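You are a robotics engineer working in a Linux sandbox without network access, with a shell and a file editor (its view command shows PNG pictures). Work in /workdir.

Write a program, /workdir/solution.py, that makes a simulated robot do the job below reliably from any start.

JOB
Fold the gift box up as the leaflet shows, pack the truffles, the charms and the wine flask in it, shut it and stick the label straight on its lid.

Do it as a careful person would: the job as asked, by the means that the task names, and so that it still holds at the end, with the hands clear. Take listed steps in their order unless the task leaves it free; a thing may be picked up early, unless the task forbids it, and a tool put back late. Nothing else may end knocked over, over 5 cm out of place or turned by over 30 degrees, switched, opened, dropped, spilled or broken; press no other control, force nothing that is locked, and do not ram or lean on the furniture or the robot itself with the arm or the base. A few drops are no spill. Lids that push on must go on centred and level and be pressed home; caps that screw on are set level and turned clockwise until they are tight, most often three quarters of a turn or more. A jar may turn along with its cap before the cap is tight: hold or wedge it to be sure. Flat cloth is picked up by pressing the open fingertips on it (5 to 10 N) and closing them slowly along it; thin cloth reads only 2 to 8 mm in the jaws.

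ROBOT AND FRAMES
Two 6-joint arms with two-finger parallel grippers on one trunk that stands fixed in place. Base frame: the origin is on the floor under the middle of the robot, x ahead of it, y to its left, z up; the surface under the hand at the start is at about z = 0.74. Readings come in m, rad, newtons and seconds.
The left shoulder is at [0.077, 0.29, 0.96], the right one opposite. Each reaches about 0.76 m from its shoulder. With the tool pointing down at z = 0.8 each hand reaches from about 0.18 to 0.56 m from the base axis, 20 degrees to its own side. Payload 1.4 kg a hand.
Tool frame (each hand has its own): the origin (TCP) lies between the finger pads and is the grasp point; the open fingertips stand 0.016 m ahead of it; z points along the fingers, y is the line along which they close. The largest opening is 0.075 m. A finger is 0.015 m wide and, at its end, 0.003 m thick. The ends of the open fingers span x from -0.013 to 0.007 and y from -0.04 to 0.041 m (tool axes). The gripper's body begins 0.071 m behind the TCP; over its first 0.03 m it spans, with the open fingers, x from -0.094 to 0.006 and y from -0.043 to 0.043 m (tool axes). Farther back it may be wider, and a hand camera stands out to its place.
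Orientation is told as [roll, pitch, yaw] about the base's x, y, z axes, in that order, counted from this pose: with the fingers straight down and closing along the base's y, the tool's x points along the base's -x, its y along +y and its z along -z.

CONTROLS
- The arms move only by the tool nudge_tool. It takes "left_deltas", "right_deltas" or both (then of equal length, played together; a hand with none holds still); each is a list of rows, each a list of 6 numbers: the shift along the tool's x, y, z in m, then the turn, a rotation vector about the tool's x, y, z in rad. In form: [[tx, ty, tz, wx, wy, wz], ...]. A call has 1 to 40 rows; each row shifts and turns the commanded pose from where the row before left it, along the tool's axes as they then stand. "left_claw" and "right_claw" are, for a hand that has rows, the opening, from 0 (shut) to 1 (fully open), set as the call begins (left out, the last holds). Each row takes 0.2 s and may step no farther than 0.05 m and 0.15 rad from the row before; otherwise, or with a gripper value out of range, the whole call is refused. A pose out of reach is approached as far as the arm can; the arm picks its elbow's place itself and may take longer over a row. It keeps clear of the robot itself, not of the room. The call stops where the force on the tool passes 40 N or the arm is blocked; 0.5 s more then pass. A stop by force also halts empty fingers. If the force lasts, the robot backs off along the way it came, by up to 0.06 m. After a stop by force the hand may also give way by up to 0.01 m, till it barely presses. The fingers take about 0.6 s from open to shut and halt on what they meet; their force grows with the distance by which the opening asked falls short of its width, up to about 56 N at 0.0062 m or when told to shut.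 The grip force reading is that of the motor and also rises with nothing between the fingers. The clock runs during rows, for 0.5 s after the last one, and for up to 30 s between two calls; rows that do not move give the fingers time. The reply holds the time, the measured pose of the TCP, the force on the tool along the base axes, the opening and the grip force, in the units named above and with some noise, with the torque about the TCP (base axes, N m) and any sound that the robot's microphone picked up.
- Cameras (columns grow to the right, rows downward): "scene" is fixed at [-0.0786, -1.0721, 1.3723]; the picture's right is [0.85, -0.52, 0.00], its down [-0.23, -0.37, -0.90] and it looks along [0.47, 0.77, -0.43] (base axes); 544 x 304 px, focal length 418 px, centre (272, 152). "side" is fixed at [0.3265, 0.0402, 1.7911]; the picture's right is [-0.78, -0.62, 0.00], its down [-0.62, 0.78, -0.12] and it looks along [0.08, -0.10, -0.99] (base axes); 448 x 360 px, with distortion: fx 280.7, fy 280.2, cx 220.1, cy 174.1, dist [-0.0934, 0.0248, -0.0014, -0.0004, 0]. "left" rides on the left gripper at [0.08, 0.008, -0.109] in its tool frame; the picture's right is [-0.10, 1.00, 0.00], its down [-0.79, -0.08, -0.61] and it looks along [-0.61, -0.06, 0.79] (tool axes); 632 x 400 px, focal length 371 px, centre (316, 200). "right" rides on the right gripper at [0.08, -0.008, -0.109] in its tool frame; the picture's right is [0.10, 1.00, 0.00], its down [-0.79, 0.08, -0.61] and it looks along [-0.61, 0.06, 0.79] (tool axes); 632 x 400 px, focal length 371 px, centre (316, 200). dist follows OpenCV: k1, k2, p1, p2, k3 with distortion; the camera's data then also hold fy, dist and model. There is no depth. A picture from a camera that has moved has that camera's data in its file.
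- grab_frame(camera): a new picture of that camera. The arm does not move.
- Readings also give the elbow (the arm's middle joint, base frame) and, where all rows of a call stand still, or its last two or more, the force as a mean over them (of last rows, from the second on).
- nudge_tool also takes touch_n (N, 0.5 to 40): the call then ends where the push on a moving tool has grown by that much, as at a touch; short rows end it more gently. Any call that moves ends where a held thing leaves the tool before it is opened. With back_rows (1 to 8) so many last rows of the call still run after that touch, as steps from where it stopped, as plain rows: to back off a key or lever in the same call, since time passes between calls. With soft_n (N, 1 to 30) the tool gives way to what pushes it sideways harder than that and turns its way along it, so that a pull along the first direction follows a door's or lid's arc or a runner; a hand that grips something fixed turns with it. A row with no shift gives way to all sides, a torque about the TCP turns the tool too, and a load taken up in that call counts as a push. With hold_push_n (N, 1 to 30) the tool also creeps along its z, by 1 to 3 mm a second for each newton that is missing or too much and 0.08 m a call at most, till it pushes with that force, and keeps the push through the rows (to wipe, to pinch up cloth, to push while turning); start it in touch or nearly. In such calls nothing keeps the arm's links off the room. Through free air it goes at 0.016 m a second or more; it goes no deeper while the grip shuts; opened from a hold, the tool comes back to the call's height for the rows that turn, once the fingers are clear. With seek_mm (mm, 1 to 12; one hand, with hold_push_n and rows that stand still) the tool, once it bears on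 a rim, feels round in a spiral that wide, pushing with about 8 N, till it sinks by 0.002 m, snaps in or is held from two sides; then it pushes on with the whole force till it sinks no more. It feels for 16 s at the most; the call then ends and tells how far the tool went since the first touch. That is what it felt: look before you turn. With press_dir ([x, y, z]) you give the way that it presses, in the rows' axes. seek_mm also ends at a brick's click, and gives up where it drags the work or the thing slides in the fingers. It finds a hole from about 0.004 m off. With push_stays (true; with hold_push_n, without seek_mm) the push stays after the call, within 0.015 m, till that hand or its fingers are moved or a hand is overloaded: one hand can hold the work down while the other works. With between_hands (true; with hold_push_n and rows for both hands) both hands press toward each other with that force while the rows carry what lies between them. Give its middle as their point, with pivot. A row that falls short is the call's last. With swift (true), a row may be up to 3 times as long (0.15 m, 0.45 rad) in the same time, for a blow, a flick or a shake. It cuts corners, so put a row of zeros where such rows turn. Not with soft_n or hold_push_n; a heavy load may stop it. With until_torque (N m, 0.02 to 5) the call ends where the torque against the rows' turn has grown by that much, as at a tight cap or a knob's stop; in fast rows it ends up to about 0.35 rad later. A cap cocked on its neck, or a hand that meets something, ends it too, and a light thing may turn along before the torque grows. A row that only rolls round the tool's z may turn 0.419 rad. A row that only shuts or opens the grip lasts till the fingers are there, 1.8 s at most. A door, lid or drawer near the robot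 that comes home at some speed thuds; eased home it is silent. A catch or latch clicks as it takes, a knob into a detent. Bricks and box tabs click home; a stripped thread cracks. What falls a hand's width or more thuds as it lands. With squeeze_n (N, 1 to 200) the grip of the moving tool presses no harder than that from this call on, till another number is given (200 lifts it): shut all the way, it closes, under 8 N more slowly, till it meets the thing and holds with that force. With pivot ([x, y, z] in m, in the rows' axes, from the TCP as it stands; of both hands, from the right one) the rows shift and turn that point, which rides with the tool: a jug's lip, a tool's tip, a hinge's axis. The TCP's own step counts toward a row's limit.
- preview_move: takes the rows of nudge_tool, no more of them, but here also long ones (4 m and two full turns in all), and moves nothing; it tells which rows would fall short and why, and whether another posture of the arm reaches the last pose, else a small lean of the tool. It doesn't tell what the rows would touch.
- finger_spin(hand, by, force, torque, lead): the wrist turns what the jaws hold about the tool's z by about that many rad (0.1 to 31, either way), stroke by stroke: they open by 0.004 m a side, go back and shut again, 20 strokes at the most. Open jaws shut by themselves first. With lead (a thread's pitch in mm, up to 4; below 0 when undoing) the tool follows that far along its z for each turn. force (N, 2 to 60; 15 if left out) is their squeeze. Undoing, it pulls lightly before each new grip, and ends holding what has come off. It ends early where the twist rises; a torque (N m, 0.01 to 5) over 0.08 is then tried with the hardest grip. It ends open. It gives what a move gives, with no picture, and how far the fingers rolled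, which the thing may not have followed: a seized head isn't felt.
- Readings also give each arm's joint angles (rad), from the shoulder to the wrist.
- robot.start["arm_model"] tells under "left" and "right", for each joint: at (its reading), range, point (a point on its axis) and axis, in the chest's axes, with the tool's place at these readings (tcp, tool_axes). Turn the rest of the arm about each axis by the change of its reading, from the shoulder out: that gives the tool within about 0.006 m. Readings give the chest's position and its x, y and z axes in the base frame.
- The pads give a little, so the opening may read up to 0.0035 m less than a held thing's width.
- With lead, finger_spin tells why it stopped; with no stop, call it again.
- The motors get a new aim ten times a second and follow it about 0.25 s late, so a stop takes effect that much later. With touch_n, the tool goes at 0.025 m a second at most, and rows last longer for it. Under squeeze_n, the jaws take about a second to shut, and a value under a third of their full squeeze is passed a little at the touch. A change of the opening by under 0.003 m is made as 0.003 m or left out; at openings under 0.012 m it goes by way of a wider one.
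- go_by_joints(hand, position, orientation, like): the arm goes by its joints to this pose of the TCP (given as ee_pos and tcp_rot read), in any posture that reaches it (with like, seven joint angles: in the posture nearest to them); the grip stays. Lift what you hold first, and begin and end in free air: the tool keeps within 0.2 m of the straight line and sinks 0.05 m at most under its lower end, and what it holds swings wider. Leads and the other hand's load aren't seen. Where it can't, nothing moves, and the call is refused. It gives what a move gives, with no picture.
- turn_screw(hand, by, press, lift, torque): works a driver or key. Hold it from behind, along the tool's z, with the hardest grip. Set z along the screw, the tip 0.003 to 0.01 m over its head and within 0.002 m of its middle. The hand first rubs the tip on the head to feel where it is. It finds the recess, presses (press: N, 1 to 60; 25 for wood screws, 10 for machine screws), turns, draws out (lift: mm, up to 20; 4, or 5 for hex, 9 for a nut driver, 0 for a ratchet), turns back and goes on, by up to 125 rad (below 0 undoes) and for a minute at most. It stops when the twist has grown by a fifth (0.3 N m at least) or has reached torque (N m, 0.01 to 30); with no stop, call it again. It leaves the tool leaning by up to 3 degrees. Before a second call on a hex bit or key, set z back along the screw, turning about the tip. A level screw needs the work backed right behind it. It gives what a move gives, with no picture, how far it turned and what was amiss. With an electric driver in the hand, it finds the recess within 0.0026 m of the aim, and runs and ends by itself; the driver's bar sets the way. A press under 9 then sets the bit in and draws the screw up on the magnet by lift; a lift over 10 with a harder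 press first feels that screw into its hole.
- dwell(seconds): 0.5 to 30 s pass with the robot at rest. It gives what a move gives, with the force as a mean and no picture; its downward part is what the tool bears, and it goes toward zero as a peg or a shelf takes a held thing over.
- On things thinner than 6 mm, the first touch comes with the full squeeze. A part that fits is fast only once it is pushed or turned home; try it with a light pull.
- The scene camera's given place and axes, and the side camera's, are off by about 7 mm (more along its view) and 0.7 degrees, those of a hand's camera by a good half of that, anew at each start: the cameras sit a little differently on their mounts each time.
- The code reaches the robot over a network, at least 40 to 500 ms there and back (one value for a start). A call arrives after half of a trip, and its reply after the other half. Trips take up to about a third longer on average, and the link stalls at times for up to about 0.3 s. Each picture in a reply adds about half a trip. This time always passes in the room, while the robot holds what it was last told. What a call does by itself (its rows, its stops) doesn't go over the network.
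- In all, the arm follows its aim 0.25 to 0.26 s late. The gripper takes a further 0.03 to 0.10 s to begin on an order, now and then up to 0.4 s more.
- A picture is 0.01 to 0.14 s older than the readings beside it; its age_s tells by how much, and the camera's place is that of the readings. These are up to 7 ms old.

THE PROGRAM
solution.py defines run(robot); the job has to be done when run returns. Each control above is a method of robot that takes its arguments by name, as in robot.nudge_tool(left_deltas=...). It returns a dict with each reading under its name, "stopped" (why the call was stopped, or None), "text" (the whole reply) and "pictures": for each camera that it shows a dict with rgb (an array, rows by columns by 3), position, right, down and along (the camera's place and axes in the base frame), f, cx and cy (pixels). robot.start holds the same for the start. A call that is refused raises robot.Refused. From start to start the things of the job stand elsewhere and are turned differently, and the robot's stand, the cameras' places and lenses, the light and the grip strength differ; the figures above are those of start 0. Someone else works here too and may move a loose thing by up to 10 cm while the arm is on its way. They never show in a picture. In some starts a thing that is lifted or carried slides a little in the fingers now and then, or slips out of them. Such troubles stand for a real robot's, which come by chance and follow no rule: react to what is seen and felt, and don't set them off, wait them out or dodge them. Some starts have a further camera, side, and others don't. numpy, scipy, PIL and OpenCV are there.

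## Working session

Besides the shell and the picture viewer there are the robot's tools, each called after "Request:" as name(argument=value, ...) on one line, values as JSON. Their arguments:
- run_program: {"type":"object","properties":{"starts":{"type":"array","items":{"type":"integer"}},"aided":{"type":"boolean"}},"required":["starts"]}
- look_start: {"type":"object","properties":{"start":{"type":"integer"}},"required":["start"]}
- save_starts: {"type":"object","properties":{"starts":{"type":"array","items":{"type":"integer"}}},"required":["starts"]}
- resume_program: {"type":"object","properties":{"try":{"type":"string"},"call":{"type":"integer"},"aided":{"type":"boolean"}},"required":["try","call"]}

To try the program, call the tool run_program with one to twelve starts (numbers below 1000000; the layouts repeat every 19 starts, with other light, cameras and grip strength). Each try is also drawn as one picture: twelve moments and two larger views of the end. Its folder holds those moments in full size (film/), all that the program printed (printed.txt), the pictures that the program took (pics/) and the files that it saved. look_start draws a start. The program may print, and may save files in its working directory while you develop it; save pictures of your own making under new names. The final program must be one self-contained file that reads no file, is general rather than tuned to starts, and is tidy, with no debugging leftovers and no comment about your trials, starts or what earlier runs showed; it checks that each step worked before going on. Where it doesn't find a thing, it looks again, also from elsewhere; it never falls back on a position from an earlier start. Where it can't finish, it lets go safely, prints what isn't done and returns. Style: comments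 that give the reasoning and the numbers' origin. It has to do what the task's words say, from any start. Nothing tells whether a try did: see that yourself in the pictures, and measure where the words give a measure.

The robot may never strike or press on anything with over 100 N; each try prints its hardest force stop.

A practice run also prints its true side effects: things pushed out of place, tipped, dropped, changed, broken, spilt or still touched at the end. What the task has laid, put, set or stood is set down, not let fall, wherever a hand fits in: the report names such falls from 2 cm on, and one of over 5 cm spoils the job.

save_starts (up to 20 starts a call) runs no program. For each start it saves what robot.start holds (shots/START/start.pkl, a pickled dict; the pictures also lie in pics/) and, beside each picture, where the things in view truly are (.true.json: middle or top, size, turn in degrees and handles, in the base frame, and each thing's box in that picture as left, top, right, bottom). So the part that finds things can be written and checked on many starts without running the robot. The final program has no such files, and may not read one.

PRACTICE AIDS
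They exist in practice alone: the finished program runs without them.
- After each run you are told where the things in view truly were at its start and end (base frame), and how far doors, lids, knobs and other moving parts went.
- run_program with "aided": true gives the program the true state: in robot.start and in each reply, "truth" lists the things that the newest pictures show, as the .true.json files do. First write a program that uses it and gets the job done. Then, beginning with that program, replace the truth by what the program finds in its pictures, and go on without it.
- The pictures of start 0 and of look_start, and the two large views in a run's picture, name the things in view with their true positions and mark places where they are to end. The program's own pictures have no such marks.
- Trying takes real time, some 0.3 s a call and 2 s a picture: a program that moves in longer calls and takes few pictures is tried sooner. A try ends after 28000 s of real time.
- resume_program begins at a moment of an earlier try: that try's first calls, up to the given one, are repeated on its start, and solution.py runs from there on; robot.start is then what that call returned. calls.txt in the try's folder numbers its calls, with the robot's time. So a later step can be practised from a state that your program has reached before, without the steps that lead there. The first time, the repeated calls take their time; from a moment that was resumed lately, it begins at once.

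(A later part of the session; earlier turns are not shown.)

```bash
cd /workdir && wc -l src/* && ls tools dev | head -150
```

```text
   217 src/a_geom.py
   271 src/b_arm.py
   414 src/c_vision.py
   326 src/d_worker.py
   542 src/e_fold.py
   428 src/f_pack.py
    12 src/g_run.py
   133 src/x_dev.py
  2343 total
dev:
__pycache__
e1.py
e2.py
e3.py
e4.py
e5.py
e6.py
e7.py
e8.py
e9.py
f1.py
f2.py
f3.py
f4.py
f5.py
f6.py
g1.py
g2.py
g3.py
g4.py
g5.py
g6.py
g7.py
h1.py
h2.py
j1.py
j2.py
j3.py
k0.py
k1.py
k2.py
k3.py
m0.py
m1.py
m2.py
peek.py
steps.py

tools:
__pycache__
beside.py
cal1.py
cal2.py
cal3.py
cal4.py
calib.py
chk.py
ed.py
ends.py
fake.py
fakeall.sh
final.sh
fit0.py
grips.py
half.json
inbox.py
items.py
kin.py
l.sh
last.sh
layouts.py
lk.py
mk.sh
mkstate.py
mont.py
mos.py
off.py
py
rect.py
selfcol.py
sheet.py
sights.py
t.sh
tips.py
up.py
```

```bash
cd /workdir && cat src/e_fold.py
```

```text
# ---------------------------------------------------------------- folding floor and walls

# The creases are stiff, and spring back by half of their turn or by some 60 degrees,
# whichever is less. So each is bent well past its place, with the box held against it.

def on_panel(name, angles, X, Y, gap=0.0):
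    """A point of the flat blank, `gap` outside the folded panel, and the panel's inward normal."""
    T = panel_poses(angles)[name]
    return apply(T, (X, Y, -gap)), T[:3, 2]


def front_grip(s, out=30, Y=62, z=35, tilt=0):
    """The jaws on the front wall; the wrist leans `out` to leave room for the other arm."""
    R = expm([0, np.radians(tilt), 0]) @ attitude(-90 * s, 0, out * s)
    return Way(R, (-56.5 + z * sind(tilt), Y * s, z * cosd(tilt)), step=15)


def wall_grip(s, out=0):
    """The jaws deep on a rolled side wall; the wrist leans away from the upright lid."""
    return Way(attitude(0, -13, out * s), (-25, 90 * s, 10), step=15)


def lid_grip(back):
    """The right jaws on the lid's far corner, from the side; they can't lean back with it."""
    T = panel_poses({"back": back, "lid": 2})["lid"]
    R = expm([0, np.radians(min(88 - back, 8)), 0]) @ attitude(90, 0, -52)
    return Way(R, apply(T, (222, -62, 1.3)), step=15)


LOOSE = {"back": 9, "lid": 4}           # how far they stray, till the side walls hold them


class Folder(Worker):
    """Folds the blank into an open box."""

    def attempt(self, what, side, step, *arguments, tries=3):
        """Runs a step, which checks its own result, till it has worked.

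        In between, the hand on `side` looks where the box has got to, unless that is None.
        """
        holding = set(self.holds)
        for k in range(tries):
            self.retries = k
            try:
                return step(*arguments)
            except Trouble as trouble:
                why = trouble
            for s in NAME:
                if s in holding and s in self.holds:
                    self.hold(s, 8)
                else:
                    self.withdraw(s)
            if side:
                self.look(side, LOOSE)
        raise Trouble("%s: %s" % (what, why))

    def check(self, side, crease, expected, least, creases=None, spot=NEAR):
        """Looks whether a crease has stayed bent."""
        self.box.angles[crease] = expected
        views = self.look(side, {crease: 7, **(creases or {})}, spot)
        self.box.measure(views, crease, np.arange(-100, 31, 5))
        if self.box.angles[crease] < least:
            raise Trouble("the crease has not stayed bent")

    # ------------------------------------------------------------ holding the box

    def take(self, side, way, approach, opening, push):
        def grip():
            self.go(side, approach + [way], opening)
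            self.go(side, [way.but(rest=3)], 0)
            if not self.pinches(side):
                raise Trouble("the jaws have missed it")

        self.attempt("taking hold of the box", side, grip)
        self.holds[side] = self.box.frame, way
        self.hold(side, push)

    def hold(self, side, push):
        """Presses the held box on the table, where friction keeps it in place."""
        self.go(side, [self.holds[side][1].but(force=(0, 0, -push), rest=1)])

    def take_front(self, side, way, push):
        self.take(side, way, [way.but((-5, 15 * side, 35), 65, step=40), way.but(back=50)], 28, push)

    def take_wall(self, side, push, above=0):
        way = wall_grip(side).but((0, 0, above))
        self.take(side, way, [way.but(back=85, step=40, rest=2)], 34, push)

    def let_go(self, side):
        way = self.holds[side][1]
        self.hold(side, 0)
        back = (95 - way.p[2]) / -way.R[2, 2] if way.p[2] < 95 else 90
        self.go(side, [way.but(rest=2), way.but(back=back)], 27)
        del self.holds[side]

    def carry(self, side, preferred, work, push):
        """Slides the held box to a place that suits `work`, near `preferred` = (x, y, yaw)."""
        place, (frame, way) = self.find_place(preferred, work), self.holds[side]
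        beside = (0, -150 * side, 0)
        if np.linalg.norm(apply(place, beside) - apply(self.box.frame, beside)) > 30:
            self.park(-side)
        for ahead in (0, 10, 20):       # the shelf may bar the hand sooner than was thought
            self.box.frame, last = pose(None, (ahead, 0, 0)) @ place, self.box.frame
            frame = self.box.frame @ inv(last) @ frame
            self.holds[side] = frame, way
            with contextlib.suppress(Trouble):
                return self.go(side, [way.but((0, 0, 2)), way.but(force=(0, 0, -push), rest=2)])
        raise Trouble("the box can't be moved to where it is needed")

    # ------------------------------------------------------------ the front and back walls

    def make_room(self, s):
        """Pushes the blank away from the robot, if the shelf bars hand s from its front edge.

        Gives whether it had to.
        """

        def barred(frame, spare):
            # The hand's hulls are 16 mm too generous on this side.
            way = Way(attitude(-90 * s, -17), (-134, 48 * s, 0), (0, -20 * s, 16))
            return self.arm[s].shortfall([way], frame, 0, 40) > 16 - spare

        start, yaw = self.box.frame, yaw_of(self.box.frame)
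        if not barred(start, 3):
            return False
        # Askew, the blank is shorter from front to back.
        for turned, spare in itertools.product(yaw - s * np.arange(0, 30, 3), (15, 8)):
            goals = [planar(start[0, 3] + dx, start[1, 3], turned) for dx in range(0, 160, 4)]
            goal = next((goal for goal in goals if not barred(goal, spare)), start)
            if apply(goal, self.box.outline["tuck"])[:, 0].max() < self.room[1]:
                break
        # A fingertip in each of two opposite corners between ear and flap steers it fully.

        def corner(h, gap, z, squeeze=0.0, step=40):
            inward = np.array([h * s, -h, 0])
            R = attitude(-90 * h - yaw, lean) if h == s else attitude(-90 * h, 4)
            return Way(R, (-61.5 * h * s, 147 * h, z) - gap * inward,
                       force=squeeze * inward - (0, 0, 2.5 * (z == 0)), step=step)

        # The nearer hand turns its flat side to the shelf, and leans off it.
        for lean in (4, 8, 12, 16):
            if self.arm[s].reaches([corner(s, 14, 0)], start):
                break
        self.both({h: [corner(h, 14, 110), corner(h, 14, 20)] for h in NAME}, {h: 0 for h in NAME})
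        for h in NAME:
            self.touch(h, corner(h, 0, 0).R, corner(h, 14, 0).p[:2], force=7)
        paths = {h: [corner(h, 14, 0).within(start), corner(h, 0, 0, 3, 5).within(start)] for h in NAME}
        for t in np.linspace(0, 1, 7)[1:]:
            frame = planar(*((1 - t) * start + t * goal)[:2, 3], (1 - t) * yaw + t * yaw_of(goal))
            for h in NAME:
                paths[h].append(corner(h, 0, 0, 3, 8).within(frame))
        self.both(paths, frame=BASE)
        self.box.frame = goal
        self.both({h: [corner(h, 0, 0, 3).but(rest=3), corner(h, 6, 1, step=5),
                       corner(h, 10, 15, step=7), corner(h, 14, 110)] for h in NAME})
        return True

    def lift_front(self):
        """Raises the front wall off the table and takes it in the jaws; gives that hand.

        Nothing fits under the flat card. So one hand pins the floor while a fingertip of the
        other bears on the wall's cut edge and lifts it by friction, till it slips off near
        30 degrees. The wall then stays high enough for the fingertip to get under it.
        """
        for k in range(3):
            s = LEFT if yaw_of(self.box.frame) < 0 else RIGHT
            self.park(-s)
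            self.look(s, {"front": 5}, (-60, 150, 110, -90))
            if k:       # the last push fell short, so the leaflet may be in the way
                self.room[1] = apply(self.box.frame, self.box.outline["tuck"])[:, 0].max()
            if not self.make_room(s):
                break
        lean, pad, Y = attitude(50 * s, 11, -37 * s), (0, -20 * s, 16), 48 * s

        def pin(push, against=0.0):
            return Way(lean, (-3, 12 * s, 1.5), lowest(lean), (-against, 0, -push))

        def beside(tilt, X, z, force=(0, 0, 0), step=40):
            return Way(attitude(-90 * s, -tilt), (X, Y, z), pad, force, step)

        def lifting(angle, tilt, push, up=0.0, under=0.0):
            X = -56.5 - 71 * cosd(angle) + under * np.tan(np.radians(tilt))
            return beside(tilt, X, 71 * sind(angle) - under, (push, 0, up))

        self.both({-s: [pin(0).but((3, -82 * s, 120)), pin(0).but((0, 0, 18))],
                   s: [beside(4, -136, 100).but((0, 40 * s, 0)), beside(4, -136, 20)]}, {-s: 0, s: 40})
        self.touch(-s, lean, pin(0).p[:2], 1.5, lowest(lean))
        self.both({-s: [pin(21)], s: [beside(4, -135, 15)]})
        self.touch(s, attitude(-90 * s, -4), (-135, Y), 0, pad, 7)
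        self.go(s, [beside(4, -135, 0, (0, 0, -4)), beside(4, -125, 0, (3, 0, -4), 4).but(rest=1)])
        # The crease takes up to 4.5 N at the edge, and the friction there is 0.5: hence 9 N.
        self.both({s: [beside(4, -127.5, 0, (push, 0, -3)) for push in (4.5, 6, 7.5, 9)],
                   -s: [pin(21, against) for against in (2.3, 3.5, 4.7, 5.9)]})
        self.go(s, [lifting(angle, 4 + angle / 3, 9, min(angle / 4, 2)) for angle in range(3, 28, 3)])
        self.both({s: [lifting(27, 15, 4), lifting(24, 16, 0, 0, -3), beside(17, -134, 25),
                       beside(17, -134, 4, step=9)], -s: [pin(17, 3), pin(17)]})
        self.touch(s, attitude(-90 * s, -17), (-133, Y), 0, pad, 6)
        self.both({s: [lifting(4, 17, push, 0, 4) for push in (1, 3, 5, 6)],
                   -s: [pin(17, against) for against in (1, 2, 3, 4)]})
        self.go(s, [lifting(angle, 17, 6, 2, 4) for angle in (8, 12, 17, 22, 27)])
        self.both({s: [lifting(angle, 18, push, 1, under) for angle, push, under in
                       ((33, 5.5, 4), (40, 5, 5), (47, 4, 8), (54, 3.5, 13), (62, 3, 22))],
                   -s: [pin(17, against) for against in (4, 3, 3, 2, 2)]})
        way = front_grip(s, tilt=-18)
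        self.both({s: [way.but(step=8, rest=1)], -s: [pin(12)]}, {s: 20})
        self.go(s, [way.but(rest=3)], 0)
        self.go(-s, [pin(0), pin(0).but((13, -82 * s, 100))])
        if not self.pinches(s):
            raise Trouble("the jaws have missed it")
        # The wall's edge may have caught on the finger, short of the intended grip.
        caught = apply(inv(self.box.frame) @ self.arm[s].true(), TIP) - way.p
        self.holds[s] = self.box.frame @ pose(None, caught * (caught[2] > 3)), way
        self.hold(s, 0)
        self.check(-s, "front", 72, 50)
        return s, caught[2] > 3

    def flip(self):
        """Creases the back wall, which is too stiff to lift by friction with the lid on it.

        The left hand pins it, and the right swings the floor up and over it by the front wall.
        """
        lean = attitude(-90, 20, 40)
        pin = Way(lean, (112, 82, 1.5), lowest(lean))
        aside = [pin.but((38, 58, 70)), Way(attitude(-45, -10, 20), (130, 270, 190), pin.point)]

        def swung(angle, inward=0.0, onward=0.0, high=0.0, tilt=8):
            radial = np.array([-cosd(angle), 0, sind(angle)])
            force = onward * np.array([sind(angle), 0, cosd(angle)]) - inward * radial
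            way = front_grip(RIGHT, tilt=min(angle / 3 - 5, tilt))
            return way.but((113, 0, high) + 113 * radial, force=force, step=12)

        self.go(LEFT, [pin.but((5, 48, 90)), pin.but((0, 0, 14))], 0)
        self.touch(LEFT, lean, pin.p[:2], 1.5, pin.point)
        self.go(LEFT, [pin.but(force=(0, 0, -19))])
        # The two creases take 5 N at the front wall. The inward force keeps the hinge on the table,
        # but it would jam the floor short of upright.
        self.go(RIGHT, [swung(angle, np.interp(angle, (0, 50, 80), (0, 7, 4)), min(3 + angle / 16, 7.5))
                        for angle in range(6, 97, 6)])
        for onward in (7.5, 10, 12.5, 15):
            self.go(RIGHT, [swung(98, 4, onward).but(rest=3)])
            past = apply(inv(self.frame(RIGHT)) @ self.arm[RIGHT].true(), TIP)[0] - swung(90).p[0]
            if past > 15:
                break
        # From here on the floor presses the crease on the table, and the pin is in its way.
        over = [swung(angle, 12 - (angle - 110) / 6, 6 - (angle - 110) / 30)
                for angle in np.linspace(max(105, 90 + past / 2), 143, 8)]
        self.go(RIGHT, over[:1])
        self.go(LEFT, aside)
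        self.go(RIGHT, over[1:])
        self.wait(5)
        # Left to itself, the hinge would now slide along behind the hand. So the lid is pinned
        # while the floor is drawn back past upright.
        self.go(RIGHT, [swung(130, high=3), swung(112, high=6, tilt=0), swung(95, high=6, tilt=-8)])
        pin = pin.but((55, -7, 0))
        self.go(LEFT, [pin.but((15, 70, 70)), pin.but((0, 0, 14), step=20),
                       pin.but(force=(0, 0, -14), step=4, rest=1)])
        self.go(RIGHT, [swung(angle, 0, -4.5, 5, -4).but(rest=3 * (angle == 68))
                        for angle in (86, 77, 68)])
        self.both({LEFT: [pin.but((0, 0, 4)), pin.but((15, 70, 70)), aside[1]],
                   RIGHT: [swung(64, high=1, tilt=0)]})
        self.go(RIGHT, [swung(angle) for angle in range(50, -1, -10)])
        self.hold(RIGHT, 10)
        self.box.angles["lid"] = 3
        self.check(LEFT, "back", 62, 45, LOOSE)

    def overfold_front(self, top):
        """Bends the front wall right over, to `top` degrees.

        Twisting it, the right hand soon meets the back wall. So it opens wide, and the left goes
        on with a finger laid across the wall's edge: pressed straight down, the box stays put.
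        """

        def across(angle, push=0.0, above=0.0, step=5):
            edge = on_panel("front", {"front": angle}, -127.5, 80, 0)[0]
            return Way(attitude(-90, -52), edge + (0, 0, above), (0, -5.5, 2), (0, 0, -push), step)

        twist = [front_grip(RIGHT, 30 + tilt / 6, tilt=tilt).but(force=(0, 0, -6))
                 for tilt in (0, 12, 24, 34)]
        self.go(RIGHT, twist)
        self.go(LEFT, [across(124, 0, 60, 40).but((0, 70, 0)), across(124, 0, 35, 25),
                       across(124, 0, 8, 12), across(124, 6)], 0)
        self.both({RIGHT: [twist[-1].but(force=(0, 0, 0), rest=3)], LEFT: [across(127, 8)]},
                  {RIGHT: OPENING})
        with contextlib.suppress(Trouble):      # the trunk may bar the wrist from the last bit
            self.go(LEFT, [across(134, 8), across(141, 9), across(top, 11).but(rest=2)])
        self.wait(3)
        self.go(LEFT, [across(138, 6), across(124, 4)])
        self.go(RIGHT, [twist[-1].but(rest=4)], 0)
        self.go(LEFT, [across(124, 0, 8), across(124, 0, 35, 15),
                       across(124, 0, 60, 30).but((0, 70, 0))])
        self.go(RIGHT, twist[::-1])

    def set_front(self):
        """Creases the front wall so that it stays upright by itself."""
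        grip, ears = front_grip(RIGHT), [("front ear", s) for s in NAME]
        for top in (148, 152, 156):
            self.overfold_front(top)
            self.go(RIGHT, [grip.but(rest=3)], 36)
            # The side flaps have bent the ears back a little.
            self.box.angles.update(dict.fromkeys(ears, -7), front=84)
            self.look(LEFT, {**LOOSE, "front": 6, **dict.fromkeys(ears, 6)})
            rest, self.box.angles["front"] = self.box.angles["front"], 90
            self.go(RIGHT, [grip.but(rest=3)], 0)
            self.hold(RIGHT, 8)
            if rest > 81:
                return
        raise Trouble("the front wall springs back too far")

    def take_lid(self):
        """The right hand changes over to the lid, and so holds the back wall upright.

        If that leant back, its ear's corner would keep the side wall from closing.
        """
        self.take_front(LEFT, front_grip(LEFT, 28, 54, 46, -2), 8)     # high, over the folded ear
        self.let_go(RIGHT)
        self.look(RIGHT, LOOSE)
        leaning = lid_grip(self.box.angles["back"] + self.box.angles["lid"] / 2)
        approach = [leaning.but((-60, 0, 0), 95, step=40), leaning.but(back=90, step=30), leaning]
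        self.take(RIGHT, lid_grip(86), approach, 70, 9)
        self.let_go(LEFT)
        self.box.angles.update(back=86, lid=2, front=88)
        self.look(LEFT, {"back": 4, "lid": 4, "front": 3, ("outer", LEFT): 4})
        frame, way = self.holds[RIGHT]
        # The grip is 165 mm above the hinge, so some 2.5 mm make a degree.
        self.holds[RIGHT] = frame, way.but((2.5 * np.clip(self.box.angles["back"] - 86, -5, 5), 0, 0))
        self.hold(RIGHT, 10)

    # ------------------------------------------------------------ the ears

    def fold_back_ear(self, s, top):
        """Pushes the ear round from behind."""
        ear, rest = ("back ear", s), self.box.angles["back"]
        lever = 38 - 4 * self.retries       # the finger may have slipped off its end

        def at(wall, angle, yaw, lean_x, lean_y, push=0.0, gap=4):
            angles = {"back": wall if s == LEFT else min(wall, rest + 4), ear: angle}
            p, normal = on_panel(ear, angles, 83, (90 + lever) * s, gap)
            R = attitude(yaw * s, lean_x, lean_y * s)
            return Way(R, p, force=push * 38 / lever * normal, step=5)

        # The hand lies low, so that its body passes under the lid's wing.
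        behind = at(rest, 0, 10, 0, 55, gap=17)
        self.go(s, [behind.but((-10, 80 * s, 70), step=40), behind.but((0, 30 * s, 16), step=20),
                    behind], 0)
        # Till the left side wall holds it, the push draws the back wall up as well.
        self.go(s, [at(rest + 10, 0, 10, 0, 56, 1), at(90, 0, 12, -3, 57, 2),
                    at(90, 30, 25, -12, 54, 3), at(90, 60, 42, -21, 47, 2), at(90, 90, 55, -26, 40, 2),
                    at(88, 115, 60, -28, 38, 2), at(84, top, 60, -29, 37, 2)])
        self.wait(3)
        clear = at(90, 85, 55, -26, 40, gap=12)
        self.go(s, [at(88, 110, 60, -28, 38), clear, clear.but((-10, 70 * s, 70), step=20)])
        self.check(s, ear, top - 62, 55, LOOSE)

    def fold_front_ear(self, s):
        ear = "front ear", s

        def at(angle, yaw, lean_x, lean_y, push=0.0, gap=4):
            angles = {"front": min(self.box.angles["front"] + 3, 90), ear: angle}
            p, normal = on_panel(ear, angles, -98.5, 126 * s, gap)
            return Way(attitude(yaw * s, lean_x, lean_y * s), p, force=push * normal, step=5)

        before = at(-20, -70, -10, 25, gap=15)      # the side flap may have bent it back that far
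        self.go(s, [before.but((0, 50 * s, 90), step=40), before.but(step=15)], 0)
        self.go(s, [at(0, -70, -10, 25, 2), at(22, -65, -12, 25, 3), at(45, -60, -14, 25, 3),
                    at(68, -55, -12, 27, 2), at(90, -50, -10, 30, 2), at(115, -50, -8, 33, 2),
                    at(144, -50, -8, 38, 2)])
        self.wait(3)
        clear = at(85, -50, -10, 30, gap=12)
        self.go(s, [at(110, -50, -8, 33), clear, clear.but((0, 50 * s, 80), step=20)])
        self.check(s, ear, 80, 55, LOOSE)

    # ------------------------------------------------------------ the side walls

    def raise_flap(self, s):
        """The holding hand tips the box, so that the other can fork the flap and crease it."""
        grip = self.holds[-s][1]
        lift = (1, 0, 16) if s == LEFT else (0, 0, 1)

        def fork(Y, z, lean=48, force=(0, 0, 0), step=12):
            return Way(attitude(0, 0, lean * s), (-15, Y * s, z), (0, 32.5 * s, 16), force, step)

        def at(angle, radius, lean, push=0.0):
            return fork(93.4 + radius * cosd(angle) + 1.5 * sind(angle),
                        1.5 + radius * sind(angle) - 1.5 * cosd(angle), lean,
                        (0, -s * push * sind(angle), push * cosd(angle)))

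        self.both({-s: [grip.but(lift).within(about((0, -93 * s, 0), (4.8 * s, 0, 0)))],
                   s: [fork(255, 90, step=40)]}, {s: 65})
        self.go(s, [fork(254, 12, step=25), fork(220, 11, step=8)])
        self.both({-s: [grip.but((0, 0, 2)), grip.but(force=(0, 0, -10))],
                   s: [at(7, 125, 48), at(12, 122, 48, 0.5)]})
        # The fork moves in toward the crease: pushed at its end, the flap would bend at the next one.
        self.go(s, [at(20, 112, 48, 1), at(30, 102, 48, 2), at(45, 97, 45, 2), at(60, 95, 38, 2),
                    at(78, 95, 30, 2)])
        self.wait(3)
        self.go(s, [at(55, 97, 40), at(35, 105, 48), at(25, 135, 48), at(22, 165, 48), at(45, 200, 40)])
        self.box.angles.update({("top", s): 4, ("inner", s): 3})
        self.check(s, ("outer", s), 26, 14, {**LOOSE, ("top", s): 7}, FAR)

    def roll_wall(self, s):
        """Stands the outer wall up, and turns the inner wall over it into the box."""
        angles = self.box.angles
        end = on_panel(("inner", s), angles, 0, 240 * s)[0]
        under = min(22, np.degrees(np.arctan2(end[2], abs(end[1]) - 93.4)) - 8)

        def stick(angle, radius, lean, push=0.0):
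            normal = np.array([0, -s * sind(angle), cosd(angle)])
            p = (-36, s * (93.4 + radius * cosd(angle)), 1.5 + radius * sind(angle))
            return Way(attitude(0, -10, lean * s), p - 5 * normal, force=push * normal, step=12)

        def over(angle, radius, lean, push=3.0):
            normal = np.array([0, -s * sind(angle), cosd(angle)])
            p = (-34, s * (90 + radius * cosd(angle)), 72 + radius * sind(angle))
            return Way(attitude(0, -11, lean * s), p - 3 * normal, (0, -39 * s, 16), push * normal, 10)

        # The shut fingers go under the flap's free end, and raise it like a stick.
        self.go(s, [stick(45, 200, 40).but(step=40), stick(under - 2, 170, 40),
                    stick(under, 128, 40)], 0)
        self.go(s, [stick(45, 126, 40, 1), stick(60, 124, 36, 1.5), stick(75, 122, 28, 1.5),
                    stick(90, 120, 22, 2), over(100, 50, 20, 0).but((0, 2 * s, 0))])
        # Opened, the inner finger goes on with the flap while the outer one stays outside the box.
        self.go(s, [over(100, 50, 20, 0).but(rest=2)], OPENING)
        self.go(s, [over(110, 45, 20), over(130, 42, 18), over(150, 42, 15), over(170, 42, 12),
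                    over(190, 48, 8), over(210, 54, 4)])

    def pinch_wall(self, s):
        """Presses the two layers together, which also grips the ears between them."""
        grip = wall_grip(s).but((0, 0, 28))
        for width, out in ((55, 5), (40, 3), (25, 1)):      # leaning out, it clears the other arm
            self.go(s, [wall_grip(s, out).but((0, s * (5 - width / 2), 28), rest=1)], width)
        self.go(s, [grip.but((0, -2 * s, 0), rest=3)], 0)
        self.holds[s] = self.box.frame, grip
        for name in ("outer", "top", "inner", "front ear", "back ear"):
            self.box.angles[name, s] = 90
        self.hold(s, 6)

    def lock_wall(self, s):
        """Slides down the pinched wall, which draws the tabs into the floor till they click."""
        (frame, high), grip, clicks = self.holds[s], wall_grip(s), self.clicks
        z = high.p[2]
        for k in range(3):
            if k or self.arm[s].width > 10.5:   # two layers and an ear read 9 mm
                # The tabs have stuck on the floor short of their slots. A low pinch shifts them.
                with contextlib.suppress(Trouble):      # the other wrist may bar the last bit
                    self.go(s, [wall_grip(s, 3).but((0, -3 * s, z - 10), rest=2),
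                                wall_grip(s, 4).but((0, -7 * s, 0), step=8)], 36)
                self.go(s, [wall_grip(s, 1).but((0, -2 * s, 0), rest=5)], 0, squeeze_n=200)
                self.go(s, [grip.but(rest=2), high.but(step=10)], 20)
            # The pads slide under twice their squeeze. Aimed just past them, the hand pushes
            # with 30 N at most.
            squeeze, z = 16, high.p[2]
            self.go(s, [high.but(rest=4)], 0, squeeze_n=squeeze)
            while self.clicks == clicks and z > 16 and squeeze > 6:
                with contextlib.suppress(Trouble):      # a stop by force: the pads have stuck
                    lower = grip.but((0, 0, z - 14), force=(0, 0, -20), step=3, rest=2)
                    self.go(s, [lower], 0, squeeze_n=squeeze)
                before, z = z, apply(inv(frame) @ self.arm[s].true(), TIP)[2]
                squeeze -= 2 if z > before - 1.5 else 0
            self.go(s, [grip.but((0, 0, z - 10))])
            if self.clicks > clicks:
                break
        else:
            raise Trouble("the %s wall's tabs don't click home" % NAME[s])
        self.go(s, [grip.but((0, 0, z - 10), rest=2), grip.but(step=10)], 22, squeeze_n=200)
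        self.go(s, [grip.but(rest=3)], 0)
        self.holds[s] = frame, grip

    def seat_wall(self, s):
        """Presses the wall's top down on the ears, which sets the front and back walls square."""
        # Laid across it, the finger bears on the top's inner edge.
        across = Way(attitude(-15 * s, 0, 50 * s), (-36, 85 * s, 75), (0, 5.5 * s, 2), step=4)
        self.go(s, [across.but((-10, 10 * s, 35), step=30), across.but((0, 0, 6), step=12)], 0)
        self.go(s, [across.but((0, 0, -3), force=(0, 0, -18), rest=3)])
        self.go(s, [across.but((0, 0, 6)), across.but((-10, 10 * s, 35), step=15)])

    # ------------------------------------------------------------ in the leaflet's order

    def raise_walls(self):
        s, caught = self.attempt("raising the front wall", None, self.lift_front)

        def work(job):
            job.holds[s] = job.holds[s][0], front_grip(s)
            job.hold(s, 6)
            job.box.angles["front"] = 90
            job.look(-s, {"front": 3})
            # The right hand is to hold the wall, and exactly.
            for taker in [RIGHT] if s == LEFT else [LEFT, RIGHT] if caught else []:
                job.take_front(taker, front_grip(taker), 6)
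                job.let_go(-taker)
                job.look(-taker, {"front": 3})
            job.attempt("raising the back wall", LEFT, job.flip)
            job.set_front()

        self.holds[s] = self.holds[s][0], front_grip(s, tilt=-4)
        self.carry(s, (333, -20, 0), work, 0)
        work(self)

    def fold_left_ears(self):
        def work(job):
            job.look(LEFT, LOOSE)
            job.attempt("folding an ear", LEFT, job.fold_back_ear, LEFT, 138)
            job.attempt("folding an ear", LEFT, job.fold_front_ear, LEFT)
            job.attempt("raising the left wall", LEFT, job.raise_flap, LEFT)

        self.carry(RIGHT, (330, -10, 0), work, 8)
        work(self)

    def fold_left_side(self):
        def work(job):
            job.look(LEFT, LOOSE)
            job.take_lid()
            job.roll_wall(LEFT)
            job.pinch_wall(LEFT)
            job.lock_wall(LEFT)
            job.let_go(RIGHT)
            job.box.angles.update(back=84, front=87, lid=0)

        self.carry(RIGHT, (330, 0, 0), work, 8)
        work(self)

    def fold_right_side(self):
        def work(job):
            job.look(RIGHT, {"front": 3, "back": 3, "lid": 4})
            job.attempt("folding an ear", RIGHT, job.fold_back_ear, RIGHT, 146)
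            job.attempt("folding an ear", RIGHT, job.fold_front_ear, RIGHT)
            job.attempt("raising the right wall", RIGHT, job.raise_flap, RIGHT)
            job.roll_wall(RIGHT)
            job.pinch_wall(RIGHT)
            job.lock_wall(RIGHT)
            for s in NAME:
                job.hold(-s, 8)
                job.let_go(s)
                job.seat_wall(s)
                if s == LEFT:
                    job.take_wall(s, 8)
            job.box.angles.update(front=89, back=89, lid=0)

        self.carry(LEFT, (330, 50, 0), work, 8)
        work(self)
        self.park(RIGHT)
```

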